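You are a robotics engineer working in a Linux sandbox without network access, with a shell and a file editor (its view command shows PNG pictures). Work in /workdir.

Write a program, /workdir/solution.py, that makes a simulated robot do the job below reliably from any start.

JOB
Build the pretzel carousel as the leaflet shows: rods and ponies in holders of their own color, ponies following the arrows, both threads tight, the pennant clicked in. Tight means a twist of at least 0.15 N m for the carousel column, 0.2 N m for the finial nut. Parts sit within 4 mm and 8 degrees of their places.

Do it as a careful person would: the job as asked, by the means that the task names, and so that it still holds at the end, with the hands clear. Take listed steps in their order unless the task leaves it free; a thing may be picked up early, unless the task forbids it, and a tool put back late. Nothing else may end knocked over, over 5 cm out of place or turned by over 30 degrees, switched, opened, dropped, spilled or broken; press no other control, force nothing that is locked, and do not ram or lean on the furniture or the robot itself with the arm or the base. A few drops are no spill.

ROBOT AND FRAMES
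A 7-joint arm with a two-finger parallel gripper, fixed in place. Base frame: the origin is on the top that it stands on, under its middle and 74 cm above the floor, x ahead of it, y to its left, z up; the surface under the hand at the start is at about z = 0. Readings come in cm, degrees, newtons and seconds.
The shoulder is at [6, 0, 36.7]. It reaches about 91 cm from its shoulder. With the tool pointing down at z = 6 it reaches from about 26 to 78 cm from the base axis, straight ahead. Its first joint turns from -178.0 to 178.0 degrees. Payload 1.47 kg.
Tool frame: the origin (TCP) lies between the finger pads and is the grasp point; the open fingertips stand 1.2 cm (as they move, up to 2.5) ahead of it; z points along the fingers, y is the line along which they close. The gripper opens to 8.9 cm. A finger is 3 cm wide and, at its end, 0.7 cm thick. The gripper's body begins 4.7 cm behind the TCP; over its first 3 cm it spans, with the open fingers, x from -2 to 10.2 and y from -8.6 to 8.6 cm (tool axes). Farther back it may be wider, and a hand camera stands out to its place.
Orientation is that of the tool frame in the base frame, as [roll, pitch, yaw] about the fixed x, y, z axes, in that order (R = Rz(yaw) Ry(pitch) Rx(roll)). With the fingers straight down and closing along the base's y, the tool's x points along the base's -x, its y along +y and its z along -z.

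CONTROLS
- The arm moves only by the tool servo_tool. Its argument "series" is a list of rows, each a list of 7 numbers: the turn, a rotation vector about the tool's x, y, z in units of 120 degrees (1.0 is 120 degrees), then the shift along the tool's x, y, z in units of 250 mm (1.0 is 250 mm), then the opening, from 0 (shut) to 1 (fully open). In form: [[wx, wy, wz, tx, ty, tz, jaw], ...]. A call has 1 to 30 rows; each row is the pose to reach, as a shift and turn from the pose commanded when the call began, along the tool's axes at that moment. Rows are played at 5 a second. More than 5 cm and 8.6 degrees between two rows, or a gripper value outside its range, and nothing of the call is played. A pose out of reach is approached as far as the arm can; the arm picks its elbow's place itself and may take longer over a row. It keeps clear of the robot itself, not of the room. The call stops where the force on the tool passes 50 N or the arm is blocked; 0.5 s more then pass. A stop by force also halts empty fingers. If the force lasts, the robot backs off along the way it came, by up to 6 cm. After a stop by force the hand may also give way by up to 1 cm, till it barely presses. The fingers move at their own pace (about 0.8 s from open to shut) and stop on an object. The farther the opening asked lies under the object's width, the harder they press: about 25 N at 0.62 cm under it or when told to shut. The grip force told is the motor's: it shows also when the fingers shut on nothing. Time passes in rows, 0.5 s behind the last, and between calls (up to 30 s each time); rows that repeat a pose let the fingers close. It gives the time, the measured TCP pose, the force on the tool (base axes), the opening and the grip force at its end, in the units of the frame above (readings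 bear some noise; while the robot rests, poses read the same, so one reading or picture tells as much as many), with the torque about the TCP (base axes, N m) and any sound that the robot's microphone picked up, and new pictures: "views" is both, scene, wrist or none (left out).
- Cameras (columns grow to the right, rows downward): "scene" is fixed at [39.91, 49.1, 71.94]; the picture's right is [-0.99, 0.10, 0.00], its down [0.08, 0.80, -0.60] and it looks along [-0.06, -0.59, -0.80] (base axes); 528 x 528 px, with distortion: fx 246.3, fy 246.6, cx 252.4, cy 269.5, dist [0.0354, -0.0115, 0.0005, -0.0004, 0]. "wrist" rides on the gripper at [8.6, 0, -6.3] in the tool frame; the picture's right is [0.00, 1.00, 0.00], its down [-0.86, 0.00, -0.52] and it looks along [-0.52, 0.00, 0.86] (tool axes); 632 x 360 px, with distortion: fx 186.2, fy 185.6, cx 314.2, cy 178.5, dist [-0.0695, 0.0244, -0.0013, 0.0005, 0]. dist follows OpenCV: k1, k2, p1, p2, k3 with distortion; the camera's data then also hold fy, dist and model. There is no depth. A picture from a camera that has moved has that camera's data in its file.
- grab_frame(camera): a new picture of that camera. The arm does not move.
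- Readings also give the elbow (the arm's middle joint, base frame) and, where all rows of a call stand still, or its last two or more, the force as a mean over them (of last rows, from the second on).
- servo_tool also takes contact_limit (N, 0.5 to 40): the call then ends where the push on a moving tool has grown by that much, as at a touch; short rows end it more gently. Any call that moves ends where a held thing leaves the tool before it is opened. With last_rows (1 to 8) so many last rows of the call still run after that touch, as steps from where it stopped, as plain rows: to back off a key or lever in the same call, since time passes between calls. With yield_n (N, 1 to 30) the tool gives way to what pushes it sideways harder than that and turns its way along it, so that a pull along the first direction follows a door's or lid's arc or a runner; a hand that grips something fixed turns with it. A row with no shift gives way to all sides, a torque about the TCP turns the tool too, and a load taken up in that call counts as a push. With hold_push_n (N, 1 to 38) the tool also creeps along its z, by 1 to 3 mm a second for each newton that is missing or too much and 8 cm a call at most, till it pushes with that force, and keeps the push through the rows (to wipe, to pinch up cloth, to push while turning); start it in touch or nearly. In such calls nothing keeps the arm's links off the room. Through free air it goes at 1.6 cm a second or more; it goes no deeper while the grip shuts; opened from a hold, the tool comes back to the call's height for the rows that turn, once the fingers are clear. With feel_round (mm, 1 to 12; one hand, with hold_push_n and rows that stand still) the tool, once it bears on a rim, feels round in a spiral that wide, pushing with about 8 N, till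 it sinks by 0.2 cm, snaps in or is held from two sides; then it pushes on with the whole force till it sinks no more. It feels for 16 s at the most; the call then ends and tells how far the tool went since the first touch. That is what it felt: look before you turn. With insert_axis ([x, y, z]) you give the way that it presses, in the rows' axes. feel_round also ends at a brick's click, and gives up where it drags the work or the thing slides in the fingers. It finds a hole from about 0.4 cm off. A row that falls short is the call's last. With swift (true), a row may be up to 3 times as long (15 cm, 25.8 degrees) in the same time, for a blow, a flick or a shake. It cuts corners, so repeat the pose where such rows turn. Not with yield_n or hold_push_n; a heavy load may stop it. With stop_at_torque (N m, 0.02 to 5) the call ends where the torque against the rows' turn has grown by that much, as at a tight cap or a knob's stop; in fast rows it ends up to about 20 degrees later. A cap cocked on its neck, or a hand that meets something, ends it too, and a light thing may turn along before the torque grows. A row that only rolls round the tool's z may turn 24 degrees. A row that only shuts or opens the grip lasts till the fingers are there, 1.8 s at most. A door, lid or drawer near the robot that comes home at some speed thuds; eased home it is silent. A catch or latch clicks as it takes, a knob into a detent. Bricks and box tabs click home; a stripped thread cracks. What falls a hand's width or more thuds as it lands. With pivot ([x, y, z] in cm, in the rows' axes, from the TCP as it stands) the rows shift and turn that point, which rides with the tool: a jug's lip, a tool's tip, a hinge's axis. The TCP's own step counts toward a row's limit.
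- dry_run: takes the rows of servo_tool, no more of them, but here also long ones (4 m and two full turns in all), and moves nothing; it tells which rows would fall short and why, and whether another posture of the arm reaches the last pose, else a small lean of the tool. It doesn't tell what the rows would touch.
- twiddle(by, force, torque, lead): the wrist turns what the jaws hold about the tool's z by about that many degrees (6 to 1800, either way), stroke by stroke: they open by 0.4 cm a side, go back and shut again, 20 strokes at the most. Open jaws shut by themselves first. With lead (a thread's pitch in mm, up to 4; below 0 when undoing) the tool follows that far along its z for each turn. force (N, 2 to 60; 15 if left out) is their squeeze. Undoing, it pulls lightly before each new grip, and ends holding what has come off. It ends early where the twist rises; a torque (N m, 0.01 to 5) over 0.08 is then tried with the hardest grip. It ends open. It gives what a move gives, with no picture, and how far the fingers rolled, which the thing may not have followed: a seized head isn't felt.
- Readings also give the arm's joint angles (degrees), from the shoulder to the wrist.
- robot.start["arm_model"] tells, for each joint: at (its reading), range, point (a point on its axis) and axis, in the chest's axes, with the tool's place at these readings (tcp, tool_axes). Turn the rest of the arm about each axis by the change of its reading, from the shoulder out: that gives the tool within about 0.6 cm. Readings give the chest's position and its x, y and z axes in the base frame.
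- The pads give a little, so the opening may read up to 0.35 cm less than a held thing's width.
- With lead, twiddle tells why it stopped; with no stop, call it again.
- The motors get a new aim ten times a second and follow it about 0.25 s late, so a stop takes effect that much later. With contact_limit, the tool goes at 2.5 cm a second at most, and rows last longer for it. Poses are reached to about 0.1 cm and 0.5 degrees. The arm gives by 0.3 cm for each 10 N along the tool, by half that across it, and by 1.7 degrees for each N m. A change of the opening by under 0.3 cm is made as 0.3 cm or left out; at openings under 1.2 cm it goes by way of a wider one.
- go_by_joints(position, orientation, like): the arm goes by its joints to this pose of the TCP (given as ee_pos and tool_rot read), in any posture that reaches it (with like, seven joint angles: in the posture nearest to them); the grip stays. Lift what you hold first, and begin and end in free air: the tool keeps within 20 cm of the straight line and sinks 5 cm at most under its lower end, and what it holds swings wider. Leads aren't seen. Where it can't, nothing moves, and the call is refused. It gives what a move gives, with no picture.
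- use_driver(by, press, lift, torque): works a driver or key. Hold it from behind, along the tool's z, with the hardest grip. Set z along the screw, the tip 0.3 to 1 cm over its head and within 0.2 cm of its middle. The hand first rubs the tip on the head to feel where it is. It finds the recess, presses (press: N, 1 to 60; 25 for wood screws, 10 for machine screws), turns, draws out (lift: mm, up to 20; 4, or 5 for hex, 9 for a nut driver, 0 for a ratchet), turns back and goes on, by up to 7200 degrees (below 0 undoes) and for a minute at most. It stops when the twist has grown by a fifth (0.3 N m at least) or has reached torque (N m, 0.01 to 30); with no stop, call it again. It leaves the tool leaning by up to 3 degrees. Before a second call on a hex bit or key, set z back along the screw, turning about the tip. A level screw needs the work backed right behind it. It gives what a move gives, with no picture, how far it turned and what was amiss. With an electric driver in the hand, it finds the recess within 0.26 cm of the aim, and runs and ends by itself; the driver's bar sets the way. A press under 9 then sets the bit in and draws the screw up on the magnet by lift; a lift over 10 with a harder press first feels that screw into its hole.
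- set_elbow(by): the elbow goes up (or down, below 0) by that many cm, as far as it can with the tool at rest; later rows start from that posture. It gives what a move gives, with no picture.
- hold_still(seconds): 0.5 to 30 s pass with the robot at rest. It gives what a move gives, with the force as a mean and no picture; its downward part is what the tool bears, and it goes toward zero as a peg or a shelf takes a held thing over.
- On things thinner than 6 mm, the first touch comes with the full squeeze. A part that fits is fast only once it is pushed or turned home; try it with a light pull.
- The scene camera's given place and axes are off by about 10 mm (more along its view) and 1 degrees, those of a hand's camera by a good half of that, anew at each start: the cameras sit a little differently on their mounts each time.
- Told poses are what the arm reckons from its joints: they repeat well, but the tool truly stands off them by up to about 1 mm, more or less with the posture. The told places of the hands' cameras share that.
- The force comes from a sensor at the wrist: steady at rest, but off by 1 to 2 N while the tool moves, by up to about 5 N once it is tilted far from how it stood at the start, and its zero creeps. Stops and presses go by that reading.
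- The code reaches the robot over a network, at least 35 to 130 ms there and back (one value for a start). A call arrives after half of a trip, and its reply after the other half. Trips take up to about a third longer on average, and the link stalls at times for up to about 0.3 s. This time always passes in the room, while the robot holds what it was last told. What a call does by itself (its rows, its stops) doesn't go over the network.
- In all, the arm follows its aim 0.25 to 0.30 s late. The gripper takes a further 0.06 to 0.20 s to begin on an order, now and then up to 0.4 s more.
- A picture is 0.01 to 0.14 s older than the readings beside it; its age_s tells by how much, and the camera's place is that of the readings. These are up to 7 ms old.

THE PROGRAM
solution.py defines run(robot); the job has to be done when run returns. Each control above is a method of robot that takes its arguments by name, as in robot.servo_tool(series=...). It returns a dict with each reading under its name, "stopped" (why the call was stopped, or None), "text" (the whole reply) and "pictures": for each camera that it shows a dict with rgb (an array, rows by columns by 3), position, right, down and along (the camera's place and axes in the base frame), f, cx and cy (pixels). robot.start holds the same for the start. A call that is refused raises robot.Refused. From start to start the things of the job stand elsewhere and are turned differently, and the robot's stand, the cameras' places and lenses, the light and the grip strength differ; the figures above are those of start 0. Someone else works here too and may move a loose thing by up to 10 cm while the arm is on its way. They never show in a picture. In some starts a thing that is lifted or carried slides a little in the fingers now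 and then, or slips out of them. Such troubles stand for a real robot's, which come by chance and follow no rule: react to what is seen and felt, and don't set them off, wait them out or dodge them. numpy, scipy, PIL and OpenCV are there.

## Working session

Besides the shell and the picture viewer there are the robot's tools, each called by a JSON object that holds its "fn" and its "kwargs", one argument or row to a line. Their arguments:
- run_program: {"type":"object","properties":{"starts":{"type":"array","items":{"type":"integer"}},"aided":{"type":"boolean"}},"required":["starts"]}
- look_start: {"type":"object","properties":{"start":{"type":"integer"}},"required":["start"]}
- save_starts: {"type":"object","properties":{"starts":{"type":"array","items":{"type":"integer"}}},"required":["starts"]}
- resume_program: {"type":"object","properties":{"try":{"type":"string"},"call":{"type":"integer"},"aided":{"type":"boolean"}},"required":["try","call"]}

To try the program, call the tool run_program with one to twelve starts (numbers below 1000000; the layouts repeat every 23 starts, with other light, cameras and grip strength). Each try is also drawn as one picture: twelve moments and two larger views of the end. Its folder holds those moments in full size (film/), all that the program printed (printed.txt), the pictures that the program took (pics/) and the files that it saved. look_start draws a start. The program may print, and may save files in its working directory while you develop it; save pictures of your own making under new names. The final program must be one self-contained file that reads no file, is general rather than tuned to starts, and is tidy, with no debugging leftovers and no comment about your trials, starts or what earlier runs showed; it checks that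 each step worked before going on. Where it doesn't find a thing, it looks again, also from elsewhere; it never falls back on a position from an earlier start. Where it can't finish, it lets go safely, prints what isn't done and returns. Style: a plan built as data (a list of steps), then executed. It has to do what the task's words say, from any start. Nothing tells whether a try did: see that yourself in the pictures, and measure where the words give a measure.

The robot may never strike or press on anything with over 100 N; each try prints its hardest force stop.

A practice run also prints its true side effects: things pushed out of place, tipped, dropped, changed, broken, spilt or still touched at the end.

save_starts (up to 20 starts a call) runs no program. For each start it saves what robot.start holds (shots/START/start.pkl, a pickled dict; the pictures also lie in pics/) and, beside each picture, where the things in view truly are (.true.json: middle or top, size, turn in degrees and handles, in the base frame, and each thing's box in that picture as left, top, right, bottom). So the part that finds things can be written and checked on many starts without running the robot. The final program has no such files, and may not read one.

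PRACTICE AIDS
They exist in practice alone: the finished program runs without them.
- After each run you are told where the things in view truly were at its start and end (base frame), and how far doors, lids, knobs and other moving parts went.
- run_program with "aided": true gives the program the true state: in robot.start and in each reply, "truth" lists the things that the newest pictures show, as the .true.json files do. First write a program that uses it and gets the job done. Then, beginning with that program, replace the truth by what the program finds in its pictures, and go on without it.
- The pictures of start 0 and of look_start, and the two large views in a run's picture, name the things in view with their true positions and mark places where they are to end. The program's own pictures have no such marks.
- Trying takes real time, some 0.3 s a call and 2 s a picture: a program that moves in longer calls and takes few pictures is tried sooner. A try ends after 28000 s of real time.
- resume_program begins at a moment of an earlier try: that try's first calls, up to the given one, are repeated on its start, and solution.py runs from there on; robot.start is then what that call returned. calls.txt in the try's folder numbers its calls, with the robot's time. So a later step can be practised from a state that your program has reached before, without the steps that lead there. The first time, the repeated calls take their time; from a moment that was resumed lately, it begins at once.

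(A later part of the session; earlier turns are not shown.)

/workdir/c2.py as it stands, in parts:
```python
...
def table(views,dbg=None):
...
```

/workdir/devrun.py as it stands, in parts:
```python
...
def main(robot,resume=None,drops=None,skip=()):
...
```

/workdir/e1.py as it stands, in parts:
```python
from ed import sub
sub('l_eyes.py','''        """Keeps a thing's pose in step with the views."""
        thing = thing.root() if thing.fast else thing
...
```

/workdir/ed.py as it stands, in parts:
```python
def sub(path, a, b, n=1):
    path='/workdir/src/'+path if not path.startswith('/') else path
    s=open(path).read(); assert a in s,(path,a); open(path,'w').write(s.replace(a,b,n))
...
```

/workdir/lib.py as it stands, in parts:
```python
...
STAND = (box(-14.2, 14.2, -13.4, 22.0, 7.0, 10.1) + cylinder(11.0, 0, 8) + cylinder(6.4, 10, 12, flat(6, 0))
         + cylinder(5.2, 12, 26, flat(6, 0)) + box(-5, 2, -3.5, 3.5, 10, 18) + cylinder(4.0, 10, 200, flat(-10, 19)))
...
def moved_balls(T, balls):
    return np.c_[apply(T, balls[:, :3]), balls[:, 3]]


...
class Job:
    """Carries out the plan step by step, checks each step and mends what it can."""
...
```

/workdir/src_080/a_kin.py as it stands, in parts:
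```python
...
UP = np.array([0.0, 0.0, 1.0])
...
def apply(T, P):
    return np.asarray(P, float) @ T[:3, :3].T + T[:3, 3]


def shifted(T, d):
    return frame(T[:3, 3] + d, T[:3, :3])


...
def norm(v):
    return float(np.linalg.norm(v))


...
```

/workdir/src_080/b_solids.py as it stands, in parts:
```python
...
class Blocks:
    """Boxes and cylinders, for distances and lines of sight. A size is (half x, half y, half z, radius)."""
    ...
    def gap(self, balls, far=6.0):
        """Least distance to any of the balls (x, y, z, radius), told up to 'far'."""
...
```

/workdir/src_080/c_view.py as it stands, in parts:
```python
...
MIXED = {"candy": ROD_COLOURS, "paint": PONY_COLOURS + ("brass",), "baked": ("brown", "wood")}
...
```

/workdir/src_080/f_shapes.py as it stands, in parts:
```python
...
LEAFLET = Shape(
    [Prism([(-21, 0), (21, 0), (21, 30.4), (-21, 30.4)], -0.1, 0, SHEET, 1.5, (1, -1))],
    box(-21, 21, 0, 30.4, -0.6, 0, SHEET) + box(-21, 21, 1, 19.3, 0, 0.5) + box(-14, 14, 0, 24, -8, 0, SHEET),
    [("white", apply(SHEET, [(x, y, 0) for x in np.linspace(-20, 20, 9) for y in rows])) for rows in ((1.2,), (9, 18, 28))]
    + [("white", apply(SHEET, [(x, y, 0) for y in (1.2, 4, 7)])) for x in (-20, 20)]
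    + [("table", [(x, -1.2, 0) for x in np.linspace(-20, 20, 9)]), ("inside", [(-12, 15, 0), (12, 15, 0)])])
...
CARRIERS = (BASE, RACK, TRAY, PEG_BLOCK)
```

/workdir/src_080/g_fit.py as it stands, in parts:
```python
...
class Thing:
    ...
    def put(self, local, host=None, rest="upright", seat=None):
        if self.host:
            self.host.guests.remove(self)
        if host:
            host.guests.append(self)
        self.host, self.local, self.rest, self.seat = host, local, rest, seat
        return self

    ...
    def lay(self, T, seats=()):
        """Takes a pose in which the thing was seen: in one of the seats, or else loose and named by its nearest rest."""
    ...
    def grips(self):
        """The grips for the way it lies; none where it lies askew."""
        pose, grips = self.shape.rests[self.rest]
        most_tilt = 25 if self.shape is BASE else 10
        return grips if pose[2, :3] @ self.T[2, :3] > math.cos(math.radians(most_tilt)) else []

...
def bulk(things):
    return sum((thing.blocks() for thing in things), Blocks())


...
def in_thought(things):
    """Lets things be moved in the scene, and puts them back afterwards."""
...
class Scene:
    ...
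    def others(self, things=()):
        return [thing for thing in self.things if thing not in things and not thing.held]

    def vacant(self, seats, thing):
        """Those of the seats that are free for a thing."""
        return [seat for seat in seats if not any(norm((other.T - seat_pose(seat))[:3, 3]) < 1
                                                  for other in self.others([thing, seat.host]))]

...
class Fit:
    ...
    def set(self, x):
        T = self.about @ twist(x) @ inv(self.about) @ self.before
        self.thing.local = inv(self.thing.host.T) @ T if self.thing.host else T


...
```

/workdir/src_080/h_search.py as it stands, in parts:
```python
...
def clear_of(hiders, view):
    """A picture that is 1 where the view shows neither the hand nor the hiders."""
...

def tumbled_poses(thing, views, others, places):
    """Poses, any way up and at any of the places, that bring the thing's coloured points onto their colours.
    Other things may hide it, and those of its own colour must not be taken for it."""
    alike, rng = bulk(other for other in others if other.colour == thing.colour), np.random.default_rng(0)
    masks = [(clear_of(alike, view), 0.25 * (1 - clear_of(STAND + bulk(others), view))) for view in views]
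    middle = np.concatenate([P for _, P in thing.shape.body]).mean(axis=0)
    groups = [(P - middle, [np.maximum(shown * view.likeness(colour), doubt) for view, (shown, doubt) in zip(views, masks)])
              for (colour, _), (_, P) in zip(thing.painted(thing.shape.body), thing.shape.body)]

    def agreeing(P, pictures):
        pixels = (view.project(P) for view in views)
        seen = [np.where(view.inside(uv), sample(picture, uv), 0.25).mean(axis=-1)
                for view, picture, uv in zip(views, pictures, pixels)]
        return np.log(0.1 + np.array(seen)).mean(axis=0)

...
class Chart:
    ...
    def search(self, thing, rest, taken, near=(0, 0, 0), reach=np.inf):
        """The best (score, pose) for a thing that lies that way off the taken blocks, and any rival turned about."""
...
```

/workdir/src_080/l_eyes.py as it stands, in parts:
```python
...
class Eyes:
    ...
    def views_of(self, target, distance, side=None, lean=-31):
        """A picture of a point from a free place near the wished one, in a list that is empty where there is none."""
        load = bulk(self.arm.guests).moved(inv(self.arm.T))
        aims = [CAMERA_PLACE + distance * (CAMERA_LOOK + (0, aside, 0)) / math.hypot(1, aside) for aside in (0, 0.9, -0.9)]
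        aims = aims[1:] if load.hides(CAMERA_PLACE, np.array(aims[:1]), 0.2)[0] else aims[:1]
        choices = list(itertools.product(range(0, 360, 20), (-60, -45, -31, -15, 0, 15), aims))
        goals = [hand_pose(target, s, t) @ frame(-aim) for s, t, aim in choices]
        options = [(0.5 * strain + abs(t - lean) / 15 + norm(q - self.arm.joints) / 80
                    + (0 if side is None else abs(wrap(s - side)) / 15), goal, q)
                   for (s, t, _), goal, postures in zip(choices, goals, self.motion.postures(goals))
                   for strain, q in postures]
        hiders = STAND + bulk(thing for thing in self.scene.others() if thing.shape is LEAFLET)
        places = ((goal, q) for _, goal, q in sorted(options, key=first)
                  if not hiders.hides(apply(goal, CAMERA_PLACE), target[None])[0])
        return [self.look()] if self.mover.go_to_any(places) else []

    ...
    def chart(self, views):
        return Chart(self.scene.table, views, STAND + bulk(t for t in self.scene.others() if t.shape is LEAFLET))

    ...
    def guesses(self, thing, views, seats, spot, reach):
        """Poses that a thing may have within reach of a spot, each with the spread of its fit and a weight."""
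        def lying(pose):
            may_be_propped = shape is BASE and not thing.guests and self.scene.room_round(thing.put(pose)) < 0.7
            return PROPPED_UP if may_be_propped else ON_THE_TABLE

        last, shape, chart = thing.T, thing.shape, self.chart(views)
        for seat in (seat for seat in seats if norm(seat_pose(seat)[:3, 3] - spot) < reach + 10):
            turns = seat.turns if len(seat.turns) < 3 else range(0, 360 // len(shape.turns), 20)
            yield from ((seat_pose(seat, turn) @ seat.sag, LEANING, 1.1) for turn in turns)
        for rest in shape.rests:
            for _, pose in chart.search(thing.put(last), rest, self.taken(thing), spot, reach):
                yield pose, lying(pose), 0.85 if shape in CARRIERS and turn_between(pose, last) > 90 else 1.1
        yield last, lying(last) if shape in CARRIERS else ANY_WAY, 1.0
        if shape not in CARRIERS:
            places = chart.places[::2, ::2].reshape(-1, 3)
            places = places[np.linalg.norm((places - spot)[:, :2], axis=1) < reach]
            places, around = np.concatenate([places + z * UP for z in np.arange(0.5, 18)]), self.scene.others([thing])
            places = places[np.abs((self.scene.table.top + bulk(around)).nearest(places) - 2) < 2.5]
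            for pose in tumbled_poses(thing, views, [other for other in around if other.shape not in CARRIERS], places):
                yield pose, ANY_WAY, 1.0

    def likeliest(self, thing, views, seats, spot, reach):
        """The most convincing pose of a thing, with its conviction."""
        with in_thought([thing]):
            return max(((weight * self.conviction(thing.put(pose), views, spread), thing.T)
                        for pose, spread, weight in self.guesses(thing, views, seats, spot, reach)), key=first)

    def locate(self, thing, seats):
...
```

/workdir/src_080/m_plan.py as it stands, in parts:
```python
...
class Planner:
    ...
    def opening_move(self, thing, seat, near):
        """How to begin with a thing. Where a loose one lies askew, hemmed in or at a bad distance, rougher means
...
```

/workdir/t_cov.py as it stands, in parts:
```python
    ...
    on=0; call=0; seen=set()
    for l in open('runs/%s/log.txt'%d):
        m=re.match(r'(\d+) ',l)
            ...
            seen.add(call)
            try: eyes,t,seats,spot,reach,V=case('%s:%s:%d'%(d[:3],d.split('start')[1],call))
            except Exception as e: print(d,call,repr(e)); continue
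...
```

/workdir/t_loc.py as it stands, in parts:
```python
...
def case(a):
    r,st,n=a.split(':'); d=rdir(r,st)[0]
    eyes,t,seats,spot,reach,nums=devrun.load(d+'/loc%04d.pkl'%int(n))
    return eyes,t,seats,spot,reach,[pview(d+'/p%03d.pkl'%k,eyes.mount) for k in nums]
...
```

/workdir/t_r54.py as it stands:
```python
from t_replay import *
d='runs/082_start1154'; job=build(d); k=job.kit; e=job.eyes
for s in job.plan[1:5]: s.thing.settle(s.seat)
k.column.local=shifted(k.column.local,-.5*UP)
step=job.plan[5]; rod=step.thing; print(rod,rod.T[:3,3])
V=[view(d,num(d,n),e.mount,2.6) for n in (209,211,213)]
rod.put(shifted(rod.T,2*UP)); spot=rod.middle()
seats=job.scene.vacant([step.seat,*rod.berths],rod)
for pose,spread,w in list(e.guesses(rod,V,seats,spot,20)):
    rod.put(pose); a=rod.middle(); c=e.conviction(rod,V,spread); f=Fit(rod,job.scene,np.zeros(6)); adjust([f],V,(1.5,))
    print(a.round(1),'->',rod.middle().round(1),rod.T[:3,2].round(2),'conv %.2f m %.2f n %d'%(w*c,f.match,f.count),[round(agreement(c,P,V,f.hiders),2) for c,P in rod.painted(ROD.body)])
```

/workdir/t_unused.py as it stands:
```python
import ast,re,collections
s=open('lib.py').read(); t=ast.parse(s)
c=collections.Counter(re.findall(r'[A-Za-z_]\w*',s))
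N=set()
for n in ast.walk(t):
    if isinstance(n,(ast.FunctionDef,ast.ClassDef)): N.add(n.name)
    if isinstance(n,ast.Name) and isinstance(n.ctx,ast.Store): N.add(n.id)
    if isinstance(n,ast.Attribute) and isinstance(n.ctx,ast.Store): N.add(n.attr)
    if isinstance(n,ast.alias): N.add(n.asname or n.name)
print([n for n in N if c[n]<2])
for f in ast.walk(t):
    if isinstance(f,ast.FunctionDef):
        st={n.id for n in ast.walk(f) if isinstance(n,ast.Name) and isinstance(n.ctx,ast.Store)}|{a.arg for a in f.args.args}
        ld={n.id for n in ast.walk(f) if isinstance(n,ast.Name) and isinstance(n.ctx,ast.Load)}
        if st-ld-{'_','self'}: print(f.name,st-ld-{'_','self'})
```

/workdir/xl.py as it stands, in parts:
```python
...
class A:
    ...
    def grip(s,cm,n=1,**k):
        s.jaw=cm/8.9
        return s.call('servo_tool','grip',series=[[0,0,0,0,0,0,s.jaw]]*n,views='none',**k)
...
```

```bash
cd /workdir && cp lib.py lib_080.py && grep -n '"white"\|"pink"' src/f_shapes.py | cut -c1-120; python3 - <<'E'
from ed import sub
sub('h_search.py','''def tumbled_poses(thing, views, others, places):''','''def tumbled_poses(thing, views, others, room, places):''')
sub('h_search.py','''    Other things may hide it, and those of its own colour must not be taken for it."""
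    alike, rng = bulk(other for other in others if other.colour == thing.colour), np.random.default_rng(0)
    masks = [(clear_of(alike, view), 0.25 * (1 - clear_of(STAND + bulk(others), view))) for view in views]
    middle = np.concatenate([P for _, P in thing.shape.body]).mean(axis=0)
''','''    Other things may hide it, and neither the room nor things that bear its own colour must be taken for it."""
    alike = room + bulk(other for other in others if thing.colour in (other.colour, *map(first, other.shape.spots)))
    masks = [(clear_of(alike, view), 0.25 * (1 - clear_of(room + bulk(others), view))) for view in views]
    middle, rng = np.concatenate([P for _, P in thing.shape.body]).mean(axis=0), np.random.default_rng(0)
''')
sub('l_eyes.py','''            for pose in tumbled_poses(thing, views, [other for other in around if other.shape not in CARRIERS], places):
''','''            parts = [other for other in around if other.shape not in CARRIERS]
            for pose in tumbled_poses(thing, views, parts, self.scene.table.room, places):
''')
sub('l_eyes.py','''        """The most convincing pose of a thing, with its conviction."""
        with in_thought([thing]):
            return max(((weight * self.conviction(thing.put(pose), views, spread), thing.T)
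                        for pose, spread, weight in self.guesses(thing, views, seats, spot, reach)), key=first)
''','''        """The most convincing pose of a thing, with its conviction. What reaches into the leaflet is only printed there."""
        def outcome(pose, spread, weight):
            conviction = self.conviction(thing.put(pose), views, spread)
            printed = self.scene.leaflet().gap(moved_balls(thing.T, thing.shape.balls)) < -0.5
            return weight * conviction * (0.6 if printed else 1), thing.T

        with in_thought([thing]):
            return max(itertools.starmap(outcome, self.guesses(thing, views, seats, spot, reach)), key=first)
''')
sub('l_eyes.py','hiders = STAND + bulk(thing for thing in self.scene.others() if thing.shape is LEAFLET)','hiders = STAND + self.scene.leaflet()')
sub('l_eyes.py','STAND + bulk(t for t in self.scene.others() if t.shape is LEAFLET))','STAND + self.scene.leaflet())')
sub('g_fit.py','''    def vacant(self, seats, thing):''','''    def leaflet(self):
        return bulk(thing for thing in self.things if thing.shape is LEAFLET)

    def vacant(self, seats, thing):''')
E
sh mk.sh; python3 t_r54.py | cut -c1-90; grep -n "def gap" -A8 src/b_solids.py; grep -n "def hides" -A25 src/b_solids.py; grep -c "locate \(white\|pink\) rod" runs/0[4-7]*/log.txt | grep -v ":0" | tr '\n' ' '
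```

```text
122:     ("white", on_axis(9, 10.5, 12, 13.3))],
194:    [("candy", np.r_[ring(3.2, 4.2, 7), ring(6, 3.3, 11)]), ("candy", ring(8.3, 2.1, 17)), ("pink", ring(7, 2.8, 21)
262:    [("white", apply(SHEET, [(x, y, 0) for x in np.linspace(-20, 20, 9) for y in rows])) for rows in ((1.2,), (9, 18
263:    + [("white", apply(SHEET, [(x, y, 0) for y in (1.2, 4, 7)])) for x in (-20, 20)]
white rod [ 19.64685847 -32.90272333   1.20000135]
[ 31.8 -24.    9.1] -> [ 31.9 -24.4   9.2] [ 0.01 -0.05  1.  ] conv 0.15 m 0.27 n 66 [np.f
[ 19.7 -32.9   7.7] -> [ 19.8 -32.7   7.8] [0.01 0.03 1.  ] conv 0.12 m 0.18 n 157 [np.flo
[ 19.9 -36.7   7.7] -> [ 19.8 -36.4   7.8] [-0.03  0.02  1.  ] conv 0.13 m 0.18 n 169 [np.
[ 20.2 -40.5   7.7] -> [ 20.6 -40.5   7.8] [ 0.07 -0.    1.  ] conv 0.16 m 0.20 n 144 [np.
[ 27.2 -34.6   6.5] -> [ 27.4 -34.6   6.5] [-0.  0.  1.] conv 0.06 m 0.15 n 179 [np.float3
[ 32.7 -45.7   0.7] -> [ 33.2 -46.    0.7] [ 1.   -0.05  0.  ] conv 0.24 m 0.32 n 137 [np.
[ 26.6 -46.    0.7] -> [ 26.3 -46.6   0.7] [-1.   -0.06 -0.  ] conv 0.45 m 0.86 n 80 [np.f
[ 19.7 -32.9   9.7] -> [ 19.7 -32.6   9.7] [-0.02  0.02  1.  ] conv 0.16 m 0.23 n 179 [np.
[ 26.6 -30.6   3.4] -> [ 27.1 -30.9   3.2] [0.96 0.14 0.25] conv 0.75 m 0.96 n 158 [np.flo
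[ 26.9 -31.3   2.8] -> [ 27.1 -30.9   3.2] [0.96 0.14 0.25] conv 0.74 m 0.97 n 158 [np.flo
[ 26.9 -31.2   4.4] -> [ 27.1 -30.9   3.2] [0.96 0.14 0.24] conv 0.74 m 0.97 n 159 [np.flo
[ 27.  -30.9   3.4] -> [ 27.2 -30.9   3.2] [0.96 0.14 0.24] conv 0.76 m 0.97 n 159 [np.flo
[ 27.  -30.8   3.9] -> [ 27.1 -30.9   3.2] [0.96 0.14 0.25] conv 0.74 m 0.97 n 158 [np.flo
[ 25.  -30.8   3.1] -> [ 25.  -31.2   2.6] [0.96 0.12 0.26] conv 0.52 m 0.82 n 142 [np.flo
[ 26.2 -31.5   3.1] -> [ 27.1 -30.9   3.2] [0.96 0.14 0.25] conv 0.76 m 0.98 n 154 [np.flo
[ 25.1 -30.7   2.3] -> [ 24.7 -31.2   2.5] [0.96 0.13 0.25] conv 0.50 m 0.83 n 130 [np.flo
[ 27.4 -30.5   2.7] -> [ 27.1 -30.9   3.2] [0.96 0.14 0.25] conv 0.75 m 0.97 n 159 [np.flo
[ 25.1 -31.7   3. ] -> [ 25.6 -31.1   2.8] [0.96 0.14 0.26] conv 0.58 m 0.83 n 144 [np.flo
30:    def gap(self, balls, far=6.0):
31-        """Least distance to any of the balls (x, y, z, radius), told up to 'far'."""
32-        if not len(self.poses) or not len(balls):
33-            return far
34-        middle = balls[:, :3].mean(axis=0)
35-        spread = (np.linalg.norm(balls[:, :3] - middle, axis=1) + balls[:, 3]).max()
36-        near = self.distances(middle[None])[:, 0] < spread + far
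37-        if not near.any():
38-            return far
54:    def hides(self, eye, P, grow=0.0):
55-        """Which points lie behind a block, seen from the eye."""
56-        if not len(self.poses):
57-            return np.zeros(len(P), bool)
58-        o = self.local(eye[None])
59-        d = self.local(P) - o
60-        d = np.where(np.abs(d) < 1e-9, 1e-9, d)
61-        radius = self.sizes[:, 3:]
62-        half = np.maximum(self.sizes[:, None, :3] + np.c_[radius, radius, 0 * radius][:, None] + grow, 0.01)
63-        t0, t1 = (-half - o) / d, (half - o) / d
64-        enter, leave = np.minimum(t0, t1).max(axis=2), np.maximum(t0, t1).min(axis=2)
65-        a = (d[..., :2] ** 2).sum(axis=2)
66-        b = (d[..., :2] * o[..., :2]).sum(axis=2)
67-        root = b * b - a * ((o[..., :2] ** 2).sum(axis=2) - (radius + grow) ** 2)
68-        reach = np.sqrt(np.maximum(root, 0))
69-        enter = np.where(radius > 0, np.maximum(enter, (-b - reach) / a), enter)
70-        leave = np.where(radius > 0, np.minimum(leave, (-b + reach) / a), leave)
71-        return ((enter < leave) & (enter < 1) & (leave > 0)).any(axis=0)
72-
73-
74-def box(x0, x1, y0, y1, z0, z1, T=np.eye(4)):
75-    return Blocks([T @ frame(((x0 + x1) / 2, (y0 + y1) / 2, (z0 + z1) / 2))],
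76-                  [(abs(x1 - x0) / 2, abs(y1 - y0) / 2, abs(z1 - z0) / 2, 0)])
77-
78-
79-def cylinder(r, z0, z1, T=np.eye(4)):
runs/051_start2318/log.txt:57 runs/059_start1036/log.txt:45 runs/059_start1040/log.txt:35 runs/059_start1042/log.txt:72 runs/059_start2312/log.txt:33 runs/059_start2317/log.txt:52 runs/059_start2318/log.txt:23 runs/059_start2322/log.txt:53 runs/065_start2318/log.txt:1 
```

```bash
cd /workdir && python3 - <<'E'
from ed import sub
sub('h_search.py','''    Other things may hide it, and neither the room nor things that bear its own colour must be taken for it."""
    alike = room + bulk(other for other in others if thing.colour in (other.colour, *map(first, other.shape.spots)))
    masks = [(clear_of(alike, view), 0.25 * (1 - clear_of(room + bulk(others), view))) for view in views]
''','''    Other things may hide it, and those that bear its own colour must not be taken for it, nor the walls if it is white."""
    def colours(other):
        return [other.colour] + [colour for name, _ in other.shape.spots for colour in MIXED.get(name, [name])]

    walls = room if thing.colour == "white" else Blocks()
    alike = walls + bulk(other for other in others if thing.colour in colours(other))
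    masks = [(clear_of(alike, view), 0.25 * (1 - clear_of(STAND + walls + bulk(others), view))) for view in views]
''')
E
sh mk.sh; cat >> t_r54.py <<'E'
rod.put(shifted(rod.T,0*UP)); c,T=e.likeliest(rod,V,seats,spot,20); rod.lay(T,seats); print('BEST',c,rod.middle(),rod.rest,rod.seat is not None,len(rod.grips()))
m=job.planner.opening_move(rod,step.seat,job.arm.joints); print(m and (m.cost,m.grip.pose.round(2),m.grip.opening,m.seat,m.stances[0].path[0].round(2)))
E
cat > t_reg.py <<'E'
from t_loc import *
import re,time
part=int(sys.argv[1]); C=[]
for d in ['059_start%d'%s for s in (1036,1040,1042,2312,2317,2318,2322)]:
    call=0; seen=set()
    for l in open('runs/%s/log.txt'%d):
        m=re.match(r'(\d+) ',l)
        if m: call=int(m[1])
        m=re.search(r'locate (\w+) rod 3 conv ([\d.]+).*at (\[.*?\]) err \[(.*?)\] tilt (\d+)',l)
        if m and m[3] not in seen:
            seen.add(m[3]); at=eval(m[3])
            if m[1]=='white' or at[2]>1: C.append((d,call,m[1],float(m[2]),at,norm([float(x) for x in m[4].split()]),m[5]))
for d,call,col,c0,at,e0,tilt in C[part::2]:
    try: eyes,t,seats,spot,reach,V=case('%s:%s:%d'%(d[:3],d.split('start')[1],call))
    except Exception as e: print(d,call,repr(e)); continue
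    c,T=eyes.likeliest(t,V,seats,spot,reach)
    print(d[-4:],call,col,at,tilt,'old %.2f %.1f  new %.2f %.1f'%(c0,e0,c,norm(apply(T,(0,0,6.2))-at)),flush=True)
E
python3 t_r54.py | tail -9; (timeout 200 python3 t_reg.py 0 > o1 2>&1 & timeout 200 python3 t_reg.py 1 > o2 2>&1; wait); cat o1 o2
```

```text
[ 25.1 -31.7   3. ] -> [ 25.6 -31.1   2.8] [0.96 0.14 0.26] conv 0.58 m 0.83 n 144 [np.float32(0.8), np.float32(0.14)]
BEST 0.7582668686759543 [ 27.10874215 -30.90806747   3.19219383] lying True 0
(np.float64(9.930773096286316), array([[-0.26,  0.  ,  0.97, -2.24],
       [ 0.  ,  1.  ,  0.  , -0.  ],
       [-0.97,  0.  , -0.26,  6.15],
       [ 0.  ,  0.  ,  0.  ,  1.  ]]), 2.6, None, array([[-9.900e-01, -1.400e-01, -1.000e-02,  2.617e+01],
       [-1.400e-01,  9.900e-01, -0.000e+00, -3.104e+01],
       [ 1.000e-02, -0.000e+00, -1.000e+00,  5.260e+00],
       [ 0.000e+00,  0.000e+00,  0.000e+00,  1.000e+00]]))
1036 586 pink [41.5, 3.2, 8.8] 0 old 0.22 3.8  new 0.22 25.2
1036 961 pink [40.4, 10.0, 8.8] 0 old 0.27 4.6  new 0.27 4.6
1040 718 pink [33.4, 31.7, 8.8] 0 old 0.24 6.7  new 0.23 17.2
1042 683 pink [13.1, -32.8, 8.8] 0 old 0.21 3.7  new 0.31 16.3
1042 1205 pink [19.9, -31.9, 8.8] 0 old 0.30 5.8  new 0.26 22.6
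2312 644 pink [24.2, -30.0, 8.8] 0 old 0.18 8.0  new 0.33 6.5
2317 798 pink [42.3, 15.0, 8.8] 0 old 0.22 3.3  new 0.23 29.5
2317 1072 pink [35.4, 14.7, 8.8] 0 old 0.25 5.3  new 0.32 8.6
2318 932 pink [42.1, -1.5, 8.8] 0 old 0.26 5.6  new 0.24 23.8
2322 745 pink [42.5, 5.6, 8.8] 0 old 0.40 6.5  new 0.26 18.3
2322 1016 pink [40.1, 12.0, 8.8] 1 old 0.52 4.6  new 0.26 16.9
2322 1116 white [36.4, 10.7, 8.8] 1 old 0.50 33.9  new 0.50 33.9
1036 736 pink [46.9, 7.5, 8.8] 0 old 0.20 2.8  new 0.28 18.3
1040 681 pink [32.5, 38.5, 8.8] 0 old 0.23 5.7  new 0.17 21.1
1040 928 white [35.0, 35.4, 8.8] 0 old 0.30 14.0  new 0.33 10.2
1042 715 pink [17.2, -38.3, 8.8] 0 old 0.30 5.3  new 0.29 19.3
2312 611 pink [31.1, -29.3, 8.8] 0 old 0.27 5.5  new 0.39 9.2
2312 759 pink [27.0, -23.7, 8.8] 0 old 0.22 7.2  new 0.31 7.3
2317 895 pink [39.2, 8.8, 8.8] 0 old 0.12 17.2  new 0.22 25.1
2318 857 pink [35.7, 1.2, 8.8] 1 old 0.36 6.5  new 0.32 26.0
2318 964 pink [36.7, -5.7, 8.8] 0 old 0.33 7.8  new 0.33 7.8
2322 979 pink [35.6, 6.8, 8.8] 0 old 0.29 3.2  new 0.26 21.7
2322 1063 white [38.7, 4.2, 8.8] 0 old 0.33 5.3  new 0.28 12.4
```

```bash
cd /workdir && grep -c "DROP \(white\|pink\) rod" runs/*/log.txt | grep -v ":0" | tr '\n' ' '; ls sol_*; cat sol_drop*.py | head -20; df -h . | tail -1
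```

```text
sol_base.py
sol_dev.py
sol_drag.py
sol_drop.py
sol_peek.py
sol_pull.py
import sys; sys.path.insert(0,'/workdir')
import devrun
def run(robot): devrun.main(robot,drops={'pony':.8},skip=('canopy','finial nut','pennant'))
/dev/vda        252G   25G   57G  31% /
```

```bash
cd /workdir && awk 'length>130' lib.py; python3 t_unused.py; cp -r src src_083; cat > sol_rods.py <<'E'
import sys,time; sys.path.insert(0,'/workdir')
import devrun,lib
def run(robot):
    lib.TRIES=4; t0=time.time(); ns=lib.Job.next_step
    lib.Job.next_step=lambda s: ns(s) if time.time()-t0<1080 else None
    robot.quiet=1
    devrun.main(robot,drops={'rod':1.0},skip=('pony','canopy','finial nut','pennant','look_over'))
E
sed -i '/robot.quiet/d' sol_rods.py; cp sol_rods.py solution.py
```

```text
['__add__']
```

{"fn": "run_program", "kwargs": {
  "starts": [1154,1156,1140,1146,1148,1153,1145,1147],
  "aided": true
}}

```text
start 1154: the program ran to its end; ended at 811 s after 396 calls; force stops 0; side effects: none; picture: runs/083_start1154/film.png
truly, at the start (base frame, cm): carousel base middle [35.2, -26.1, 2.1], turned 180.0 degrees; rod guide middle [56.5, -33.5, 1.0], turned -167.0 degrees; pink pretzel rod middle [18.9, -21.5, 7.4], turned 4.0 degrees; white pretzel rod middle [19.7, -32.9, 7.4], turned 4.0 degrees; pink pretzel rod middle [19.1, -25.3, 7.4], turned 4.0 degrees; white pretzel rod middle [20.0, -36.7, 7.4], turned 4.0 degrees; pink pretzel rod middle [19.4, -29.1, 7.4], turned 4.0 degrees; white pretzel rod middle [20.2, -40.5, 7.4], turned 4.0 degrees; blue pony middle [9.3, -20.2, 4.0], turned 178.0 degrees; yellow pony middle [9.1, -26.2, 4.0], turned 178.0 degrees; purple pony middle [8.9, -32.2, 4.0], turned 178.0 degrees; blue pony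 middle [0.7, -20.0, 4.0], turned 178.0 degrees; yellow pony middle [0.5, -26.0, 4.0], turned 178.0 degrees; purple pony middle [0.3, -32.0, 4.0], turned 178.0 degrees; striped canopy middle [79.6, -41.2, 2.9], turned -129.0 degrees; carousel column middle [74.1, -20.9, 1.1], turned -106.0 degrees
truly, at the end (base frame, cm): carousel base middle [35.2, -26.1, 2.1], turned 180.0 degrees; rod guide middle [35.2, -26.2, 11.4], turned 179.0 degrees; pink pretzel rod middle [35.3, -22.1, 8.8], turned -1.0 degrees; white pretzel rod middle [31.8, -24.1, 8.8], turned -20.0 degrees; pink pretzel rod middle [38.6, -28.1, 8.8], turned 0.0 degrees; white pretzel rod middle [38.7, -24.1, 8.8], turned 25.0 degrees; pink pretzel rod middle [31.7, -28.1, 8.8], turned -61.0 degrees; white pretzel rod middle [35.2, -30.1, 8.8], turned 29.0 degrees; blue pony middle [9.3, -20.2, 4.0], turned 178.0 degrees; yellow pony middle [9.1, -26.2, 4.0], turned 178.0 degrees; purple pony middle [8.9, -32.2, 4.0], turned 178.0 degrees; blue pony middle [0.7, -20.0, 4.0], turned 178.0 degrees; yellow pony middle [0.5, -26.0, 4.0], turned 178.0 degrees; purple pony middle [0.3, -32.0, 4.0], turned 178.0 degrees; striped canopy middle [79.6, -41.2, 2.9], turned -129.0 degrees; carousel column middle [35.2, -26.1, 11.2], turned -26.0 degrees
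prepared
done: make room round the base
done: screw on the column
done: seat the rod guide
seat the white rod: the white rod is not where it was
done: seat the white rod
seat the white rod: the held thing left the tool
done: seat the white rod
seat the white rod: the held thing left the tool
done: seat the white rod
seat the pink rod: the held thing left the tool
done: seat the pink rod
seat the pink rod: the pink rod is not where it was
done: seat the pink rod
seat the pink rod: the held thing left the tool
done: seat the pink rod

start 1156: the program ran to its end; ended at 994 s after 484 calls; force stops 0; side effects: none; picture: runs/083_start1156/film.png
truly, at the start (base frame, cm): carousel base middle [26.4, -17.1, 2.1], turned 179.0 degrees; rod guide middle [32.5, 6.6, 1.0], turned -67.0 degrees; pink pretzel rod middle [23.5, -34.7, 7.4], turned 90.0 degrees; white pretzel rod middle [34.9, -34.6, 7.4], turned 90.0 degrees; pink pretzel rod middle [27.3, -34.7, 7.4], turned 90.0 degrees; white pretzel rod middle [38.7, -34.6, 7.4], turned 90.0 degrees; pink pretzel rod middle [31.1, -34.6, 7.4], turned 90.0 degrees; white pretzel rod middle [42.5, -34.6, 7.4], turned 90.0 degrees; blue pony middle [26.3, -42.8, 4.0], turned -97.0 degrees; yellow pony middle [32.2, -43.5, 4.0], turned -97.0 degrees; purple pony middle [38.2, -44.3, 4.0], turned -97.0 degrees; blue pony middle [25.2, -51.3, 4.0], turned -97.0 degrees; yellow pony middle [31.1, -52.1, 4.0], turned -97.0 degrees; purple pony middle [37.1, -52.8, 4.0], turned -97.0 degrees; striped canopy middle [38.9, 27.8, 2.9], turned 102.0 degrees; carousel column middle [8.4, -22.1, 1.1], turned 97.0 degrees
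truly, at the end (base frame, cm): carousel base middle [26.4, -17.0, 2.1], turned 179.0 degrees; rod guide middle [26.5, -17.0, 11.4], turned -121.0 degrees; pink pretzel rod middle [26.4, -13.0, 8.8], turned 105.0 degrees; white pretzel rod middle [23.0, -15.1, 8.8], turned 43.0 degrees; pink pretzel rod middle [29.9, -19.0, 8.8], turned -1.0 degrees; white pretzel rod middle [26.3, -21.1, 8.8], turned 49.0 degrees; pink pretzel rod middle [22.9, -19.0, 8.8], turned 125.0 degrees; white pretzel rod middle [29.9, -15.0, 8.8], turned 105.0 degrees; blue pony middle [26.3, -42.8, 4.0], turned -97.0 degrees; yellow pony middle [32.2, -43.5, 4.0], turned -97.0 degrees; purple pony middle [38.2, -44.3, 4.0], turned -97.0 degrees; blue pony middle [25.2, -51.3, 4.0], turned -97.0 degrees; yellow pony middle [31.1, -52.1, 4.0], turned -97.0 degrees; purple pony middle [37.1, -52.8, 4.0], turned -97.0 degrees; striped canopy middle [38.9, 27.8, 2.9], turned 102.0 degrees; carousel column middle [26.4, -17.0, 11.2], turned -173.0 degrees
prepared
done: make room round the base
done: screw on the column
seat the rod guide: the rod guide is not where it was
done: seat the rod guide
seat the white rod: the white rod is not where it was
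seat the white rod: the arm was stopped on its way: the held thing left the tool; the commanded pose is now the measured one
done: seat the white rod
seat the pink rod: the held thing left the tool
done: seat the pink rod
seat the white rod: the held thing left the tool
done: seat the white rod
seat the pink rod: the held thing left the tool
done: seat the pink rod
seat the white rod: the white rod is not where it was
done: seat the white rod
seat the pink rod: the held thing left the tool
done: seat the pink rod

start 1140: the program ran to its end; ended at 1002 s after 480 calls; force stops 0; side effects: none; picture: runs/083_start1140/film.png
truly, at the start (base frame, cm): carousel base middle [40.3, 28.1, 2.1], turned 101.0 degrees; rod guide middle [19.8, 29.6, 1.0], turned 22.0 degrees; pink pretzel rod middle [57.2, 11.8, 7.4], turned 179.0 degrees; white pretzel rod middle [57.5, 23.2, 7.4], turned 179.0 degrees; pink pretzel rod middle [57.3, 15.6, 7.4], turned 179.0 degrees; white pretzel rod middle [57.6, 27.0, 7.4], turned 179.0 degrees; pink pretzel rod middle [57.4, 19.4, 7.4], turned 179.0 degrees; white pretzel rod middle [57.7, 30.8, 7.4], turned 179.0 degrees; blue pony middle [68.9, 19.0, 4.0], turned -10.0 degrees; yellow pony middle [69.9, 24.9, 4.0], turned -10.0 degrees; purple pony middle [70.9, 30.8, 4.0], turned -10.0 degrees; blue pony middle [77.3, 17.5, 4.0], turned -10.0 degrees; yellow pony middle [78.3, 23.4, 4.0], turned -10.0 degrees; purple pony middle [79.3, 29.4, 4.0], turned -10.0 degrees; striped canopy middle [-2.1, 30.9, 2.9], turned -43.0 degrees; carousel column middle [44.3, 6.4, 1.1], turned -133.0 degrees
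truly, at the end (base frame, cm): carousel base middle [40.3, 28.1, 2.1], turned 101.0 degrees; rod guide middle [40.2, 28.1, 11.4], turned -19.0 degrees; pink pretzel rod middle [37.7, 31.2, 8.8], turned -129.0 degrees; white pretzel rod middle [41.5, 31.9, 8.8], turned -75.0 degrees; pink pretzel rod middle [38.9, 24.3, 8.8], turned -20.0 degrees; white pretzel rod middle [36.4, 27.3, 8.8], turned -157.0 degrees; pink pretzel rod middle [44.2, 28.9, 8.8], turned 13.0 degrees; white pretzel rod middle [42.8, 25.1, 8.8], turned -4.0 degrees; blue pony middle [68.9, 19.0, 4.0], turned -10.0 degrees; yellow pony middle [69.9, 24.9, 4.0], turned -10.0 degrees; purple pony middle [70.9, 30.8, 4.0], turned -10.0 degrees; blue pony middle [77.3, 17.5, 4.0], turned -10.0 degrees; yellow pony middle [78.3, 23.4, 4.0], turned -10.0 degrees; purple pony middle [79.3, 29.4, 4.0], turned -10.0 degrees; striped canopy middle [-2.1, 30.9, 2.9], turned -43.0 degrees; carousel column middle [40.3, 28.1, 11.2], turned -35.0 degrees
prepared
done: make room round the base
done: screw on the column
done: seat the rod guide
seat the pink rod: the held thing left the tool
done: seat the pink rod
seat the pink rod: the held thing left the tool
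done: seat the pink rod
seat the pink rod: the held thing left the tool
done: seat the pink rod
seat the white rod: the held thing left the tool
done: seat the white rod
seat the white rod: the held thing left the tool
done: seat the white rod
seat the white rod: the held thing left the tool
done: seat the white rod

start 1146: the program ran to its end; ended at 1089 s after 537 calls; force stops 0; side effects: none; picture: runs/083_start1146/film.png
truly, at the start (base frame, cm): carousel base middle [32.3, 36.0, 2.1], turned -86.0 degrees; rod guide middle [34.8, 56.5, 1.0], turned -165.0 degrees; pink pretzel rod middle [20.9, 21.8, 7.4], turned 87.0 degrees; white pretzel rod middle [32.3, 21.2, 7.4], turned 87.0 degrees; pink pretzel rod middle [24.7, 21.6, 7.4], turned 87.0 degrees; white pretzel rod middle [36.1, 21.0, 7.4], turned 87.0 degrees; pink pretzel rod middle [28.5, 21.4, 7.4], turned 87.0 degrees; white pretzel rod middle [39.9, 20.8, 7.4], turned 87.0 degrees; blue pony middle [28.3, 1.9, 4.0], turned -54.0 degrees; yellow pony middle [33.1, 5.4, 4.0], turned -54.0 degrees; purple pony middle [37.9, 9.0, 4.0], turned -54.0 degrees; blue pony middle [33.3, -5.1, 4.0], turned -54.0 degrees; yellow pony middle [38.2, -1.5, 4.0], turned -54.0 degrees; purple pony middle [43.0, 2.0, 4.0], turned -54.0 degrees; striped canopy middle [33.2, 77.6, 2.9], turned 54.0 degrees; carousel column middle [14.8, 33.2, 1.1], turned 4.0 degrees
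truly, at the end (base frame, cm): carousel base middle [32.3, 36.0, 2.1], turned -86.0 degrees; rod guide middle [32.3, 36.0, 11.4], turned 155.0 degrees; pink pretzel rod middle [20.9, 21.8, 7.4], turned 87.0 degrees; white pretzel rod middle [32.3, 21.2, 7.4], turned 87.0 degrees; pink pretzel rod middle [23.9, 21.9, 7.4], turned 91.0 degrees; white pretzel rod middle [30.5, 32.4, 8.8], turned -70.0 degrees; pink pretzel rod middle [28.8, 20.6, 7.4], turned 92.0 degrees; white pretzel rod middle [30.0, 39.2, 8.8], turned 151.0 degrees; blue pony middle [28.3, 1.9, 4.0], turned -54.0 degrees; yellow pony middle [33.1, 5.4, 4.0], turned -54.0 degrees; purple pony middle [37.9, 9.0, 4.0], turned -54.0 degrees; blue pony middle [33.3, -5.1, 4.0], turned -54.0 degrees; yellow pony middle [38.2, -1.5, 4.0], turned -54.0 degrees; purple pony middle [43.0, 2.0, 4.0], turned -54.0 degrees; striped canopy middle [33.3, 77.6, 2.9], turned 54.0 degrees; carousel column middle [32.3, 36.0, 11.2], turned -30.0 degrees
prepared
done: make room round the base
done: screw on the column
done: seat the rod guide
seat the white rod: the held thing left the tool
seat the white rod: the white rod is not where it was
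done: seat the white rod
seat the white rod: the held thing left the tool
done: seat the white rod
seat the white rod: the fingers don't get round the white rod
seat the white rod: the fingers don't get round the white rod
seat the white rod: the fingers don't get round the white rod

start 1148: the program ran to its end; ended at 1035 s after 489 calls; force stops 0; side effects: none; picture: runs/083_start1148/film.png
truly, at the start (base frame, cm): carousel base middle [47.1, 1.3, 2.1], turned -136.0 degrees; rod guide middle [63.4, 14.5, 1.0], turned -121.0 degrees; pink pretzel rod middle [25.7, 0.3, 7.4], turned 40.0 degrees; white pretzel rod middle [33.1, -8.4, 7.4], turned 40.0 degrees; pink pretzel rod middle [28.2, -2.6, 7.4], turned 40.0 degrees; white pretzel rod middle [35.5, -11.3, 7.4], turned 40.0 degrees; pink pretzel rod middle [30.6, -5.5, 7.4], turned 40.0 degrees; white pretzel rod middle [38.0, -14.2, 7.4], turned 40.0 degrees; blue pony middle [16.3, -15.8, 4.0], turned -113.0 degrees; yellow pony middle [21.8, -18.2, 4.0], turned -113.0 degrees; purple pony middle [27.3, -20.6, 4.0], turned -113.0 degrees; blue pony middle [12.9, -23.7, 4.0], turned -113.0 degrees; yellow pony middle [18.4, -26.1, 4.0], turned -113.0 degrees; purple pony middle [23.9, -28.5, 4.0], turned -113.0 degrees; striped canopy middle [73.7, 31.1, 2.9], turned 48.0 degrees; carousel column middle [41.9, 27.0, 1.1], turned 32.0 degrees
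truly, at the end (base frame, cm): carousel base middle [47.1, 1.3, 2.1], turned -136.0 degrees; rod guide middle [47.0, 1.3, 11.4], turned -139.0 degrees; pink pretzel rod middle [51.6, 3.1, 9.0], turned -14.0 degrees; white pretzel rod middle [49.8, -1.6, 8.8], turned -76.0 degrees; pink pretzel rod middle [45.6, -2.5, 8.8], turned -91.0 degrees; white pretzel rod middle [43.1, 0.3, 8.8], turned -34.0 degrees; pink pretzel rod middle [44.3, 4.1, 8.8], turned 173.0 degrees; white pretzel rod middle [48.2, 5.1, 8.8], turned 149.0 degrees; blue pony middle [16.3, -15.8, 4.0], turned -113.0 degrees; yellow pony middle [21.8, -18.2, 4.0], turned -113.0 degrees; purple pony middle [27.3, -20.6, 4.0], turned -113.0 degrees; blue pony middle [12.9, -23.7, 4.0], turned -113.0 degrees; yellow pony middle [18.4, -26.1, 4.0], turned -113.0 degrees; purple pony middle [23.9, -28.5, 4.0], turned -113.0 degrees; striped canopy middle [73.7, 31.1, 2.9], turned 48.0 degrees; carousel column middle [47.1, 1.3, 11.2], turned 23.0 degrees
prepared
done: make room round the base
done: screw on the column
done: seat the rod guide
seat the white rod: the held thing left the tool
done: seat the white rod
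seat the white rod: the held thing left the tool
done: seat the white rod
seat the white rod: the held thing left the tool
done: seat the white rod
seat the pink rod: the held thing left the tool
done: seat the pink rod
seat the pink rod: the held thing left the tool
seat the pink rod: the pink rod is not where it was
done: seat the pink rod
seat the pink rod: the held thing left the tool

start 1153: the program ran to its end; ended at 900 s after 419 calls; force stops 0; side effects: none; picture: runs/083_start1153/film.png
truly, at the start (base frame, cm): carousel base middle [18.7, -35.5, 2.1], turned 94.0 degrees; rod guide middle [17.3, -52.6, 1.0], turned 88.0 degrees; pink pretzel rod middle [34.5, -18.8, 7.4], turned -86.0 degrees; white pretzel rod middle [23.1, -19.6, 7.4], turned -86.0 degrees; pink pretzel rod middle [30.7, -19.1, 7.4], turned -86.0 degrees; white pretzel rod middle [19.4, -19.9, 7.4], turned -86.0 degrees; pink pretzel rod middle [26.9, -19.4, 7.4], turned -86.0 degrees; white pretzel rod middle [15.6, -20.2, 7.4], turned -86.0 degrees; blue pony middle [29.3, -1.7, 4.0], turned 100.0 degrees; yellow pony middle [23.4, -2.7, 4.0], turned 100.0 degrees; purple pony middle [17.5, -3.7, 4.0], turned 100.0 degrees; blue pony middle [27.9, 6.8, 4.0], turned 100.0 degrees; yellow pony middle [22.0, 5.8, 4.0], turned 100.0 degrees; purple pony middle [16.1, 4.8, 4.0], turned 100.0 degrees; striped canopy middle [29.1, -73.4, 2.9], turned -151.0 degrees; carousel column middle [33.7, -43.2, 1.1], turned -177.0 degrees
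truly, at the end (base frame, cm): carousel base middle [18.7, -35.5, 2.1], turned 94.0 degrees; rod guide middle [18.7, -35.6, 11.4], turned 93.0 degrees; pink pretzel rod middle [16.5, -32.1, 8.8], turned 175.0 degrees; white pretzel rod middle [14.8, -35.8, 8.8], turned -179.0 degrees; pink pretzel rod middle [17.0, -39.1, 8.8], turned -84.0 degrees; white pretzel rod middle [21.0, -38.8, 8.8], turned -56.0 degrees; pink pretzel rod middle [22.7, -35.3, 8.8], turned 5.0 degrees; white pretzel rod middle [20.5, -32.0, 8.8], turned -52.0 degrees; blue pony middle [29.3, -1.7, 4.0], turned 100.0 degrees; yellow pony middle [23.4, -2.7, 4.0], turned 100.0 degrees; purple pony middle [17.5, -3.7, 4.0], turned 100.0 degrees; blue pony middle [27.9, 6.8, 4.0], turned 100.0 degrees; yellow pony middle [22.0, 5.8, 4.0], turned 100.0 degrees; purple pony middle [16.1, 4.8, 4.0], turned 100.0 degrees; striped canopy middle [29.1, -73.4, 2.9], turned -151.0 degrees; carousel column middle [18.7, -35.5, 11.2], turned 0.0 degrees
prepared
done: make room round the base
done: screw on the column
done: seat the rod guide
seat the pink rod: the held thing left the tool
done: seat the pink rod
seat the pink rod: the pink rod is not where it was
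done: seat the pink rod
seat the pink rod: the pink rod is not where it was
done: seat the pink rod
seat the white rod: the white rod is not where it was
done: seat the white rod
seat the white rod: the white rod is not where it was
done: seat the white rod
seat the white rod: the held thing left the tool
done: seat the white rod

start 1145: the program ran to its end; ended at 988 s after 421 calls; force stops 0; side effects: none; picture: runs/083_start1145/film.png
truly, at the start (base frame, cm): carousel base middle [37.8, -2.5, 2.1], turned -135.0 degrees; rod guide middle [53.1, 8.2, 1.0], turned -153.0 degrees; pink pretzel rod middle [22.0, -6.1, 7.4], turned 49.0 degrees; white pretzel rod middle [30.6, -13.5, 7.4], turned 49.0 degrees; pink pretzel rod middle [24.9, -8.6, 7.4], turned 49.0 degrees; white pretzel rod middle [33.5, -16.0, 7.4], turned 49.0 degrees; pink pretzel rod middle [27.8, -11.0, 7.4], turned 49.0 degrees; white pretzel rod middle [36.4, -18.5, 7.4], turned 49.0 degrees; blue pony middle [17.9, -18.9, 4.0], turned -156.0 degrees; yellow pony middle [20.3, -24.4, 4.0], turned -156.0 degrees; purple pony middle [22.7, -29.9, 4.0], turned -156.0 degrees; blue pony middle [10.0, -22.3, 4.0], turned -156.0 degrees; yellow pony middle [12.4, -27.8, 4.0], turned -156.0 degrees; purple pony middle [14.8, -33.3, 4.0], turned -156.0 degrees; striped canopy middle [72.3, 21.2, 2.9], turned -14.0 degrees; carousel column middle [22.2, 5.1, 1.1], turned -152.0 degrees
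truly, at the end (base frame, cm): carousel base middle [37.8, -2.5, 2.1], turned -135.0 degrees; rod guide middle [37.8, -2.5, 11.4], turned -118.0 degrees; pink pretzel rod middle [22.0, -6.1, 7.4], turned 49.0 degrees; white pretzel rod middle [38.7, -13.8, 4.1], turned 153.0 degrees; pink pretzel rod middle [24.9, -8.6, 7.4], turned 49.0 degrees; white pretzel rod middle [35.9, -12.0, 1.3], turned 80.0 degrees; pink pretzel rod middle [27.8, -11.0, 7.4], turned 49.0 degrees; white pretzel rod middle [40.9, -0.7, 8.7], turned 78.0 degrees; blue pony middle [17.9, -18.9, 4.0], turned -156.0 degrees; yellow pony middle [20.3, -24.4, 4.0], turned -156.0 degrees; purple pony middle [22.7, -29.9, 4.0], turned -156.0 degrees; blue pony middle [10.0, -22.3, 4.0], turned -156.0 degrees; yellow pony middle [12.4, -27.8, 4.0], turned -156.0 degrees; purple pony middle [14.8, -33.3, 4.0], turned -156.0 degrees; striped canopy middle [72.3, 21.2, 2.9], turned -14.0 degrees; carousel column middle [37.8, -2.5, 11.2], turned -125.0 degrees
prepared
done: make room round the base
done: screw on the column
done: seat the rod guide
seat the white rod: the held thing left the tool
seat the white rod: no grip serves for the white rod
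seat the white rod: the held thing left the tool
seat the white rod: no grip serves for the white rod
seat the white rod: the white rod is not where it was
seat the white rod: the white rod doesn't go in
done: make room round the base
seat the white rod: the white rod doesn't go in
not done: make room round the base

start 1147: the program ran to its end; ended at 946 s after 450 calls; force stops 0; side effects: none; picture: runs/083_start1147/film.png
truly, at the start (base frame, cm): carousel base middle [33.9, -3.4, 2.1], turned -51.0 degrees; rod guide middle [28.2, 22.6, 1.0], turned 37.0 degrees; pink pretzel rod middle [44.8, -15.6, 7.4], turned 129.0 degrees; white pretzel rod middle [53.6, -8.4, 7.4], turned 129.0 degrees; pink pretzel rod middle [47.7, -13.2, 7.4], turned 129.0 degrees; white pretzel rod middle [56.5, -6.0, 7.4], turned 129.0 degrees; pink pretzel rod middle [50.7, -10.8, 7.4], turned 129.0 degrees; white pretzel rod middle [59.5, -3.6, 7.4], turned 129.0 degrees; blue pony middle [54.7, -28.8, 4.0], turned -24.0 degrees; yellow pony middle [57.1, -23.3, 4.0], turned -24.0 degrees; purple pony middle [59.5, -17.8, 4.0], turned -24.0 degrees; blue pony middle [62.5, -32.3, 4.0], turned -24.0 degrees; yellow pony middle [65.0, -26.8, 4.0], turned -24.0 degrees; purple pony middle [67.4, -21.3, 4.0], turned -24.0 degrees; striped canopy middle [6.9, 33.8, 2.9], turned 96.0 degrees; carousel column middle [46.8, 7.8, 1.1], turned -58.0 degrees
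truly, at the end (base frame, cm): carousel base middle [33.9, -3.4, 2.1], turned -51.0 degrees; rod guide middle [33.9, -3.4, 11.4], turned -52.0 degrees; pink pretzel rod middle [33.3, 0.6, 8.8], turned 9.0 degrees; pink pretzel rod middle [37.6, -4.8, 8.8], turned -171.0 degrees; white pretzel rod middle [37.0, -0.8, 8.8], turned 114.0 degrees; pink pretzel rod middle [30.8, -5.9, 8.8], turned -178.0 degrees; white pretzel rod middle [30.2, -1.9, 8.8], turned -156.0 degrees; blue pony middle [54.7, -28.8, 4.0], turned -24.0 degrees; yellow pony middle [57.1, -23.3, 4.0], turned -24.0 degrees; purple pony middle [59.5, -17.8, 4.0], turned -24.0 degrees; blue pony middle [62.5, -32.3, 4.0], turned -24.0 degrees; yellow pony middle [65.0, -26.8, 4.0], turned -24.0 degrees; purple pony middle [67.4, -21.3, 4.0], turned -24.0 degrees; striped canopy middle [6.9, 33.8, 2.9], turned 96.0 degrees; carousel column middle [33.9, -3.4, 11.2], turned -162.0 degrees; finial nut middle [18.8, 15.8, 1.4], turned -141.0 degrees
prepared
done: make room round the base
done: screw on the column
seat the rod guide: the rod guide is not where it was
done: seat the rod guide
seat the pink rod: the held thing left the tool
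done: seat the pink rod
seat the pink rod: the held thing left the tool
done: seat the pink rod
seat the pink rod: the held thing left the tool
done: seat the pink rod
seat the white rod: the white rod is not where it was
done: seat the white rod
seat the white rod: the held thing left the tool
done: seat the white rod
seat the white rod: the held thing left the tool
done: seat the white rod
```

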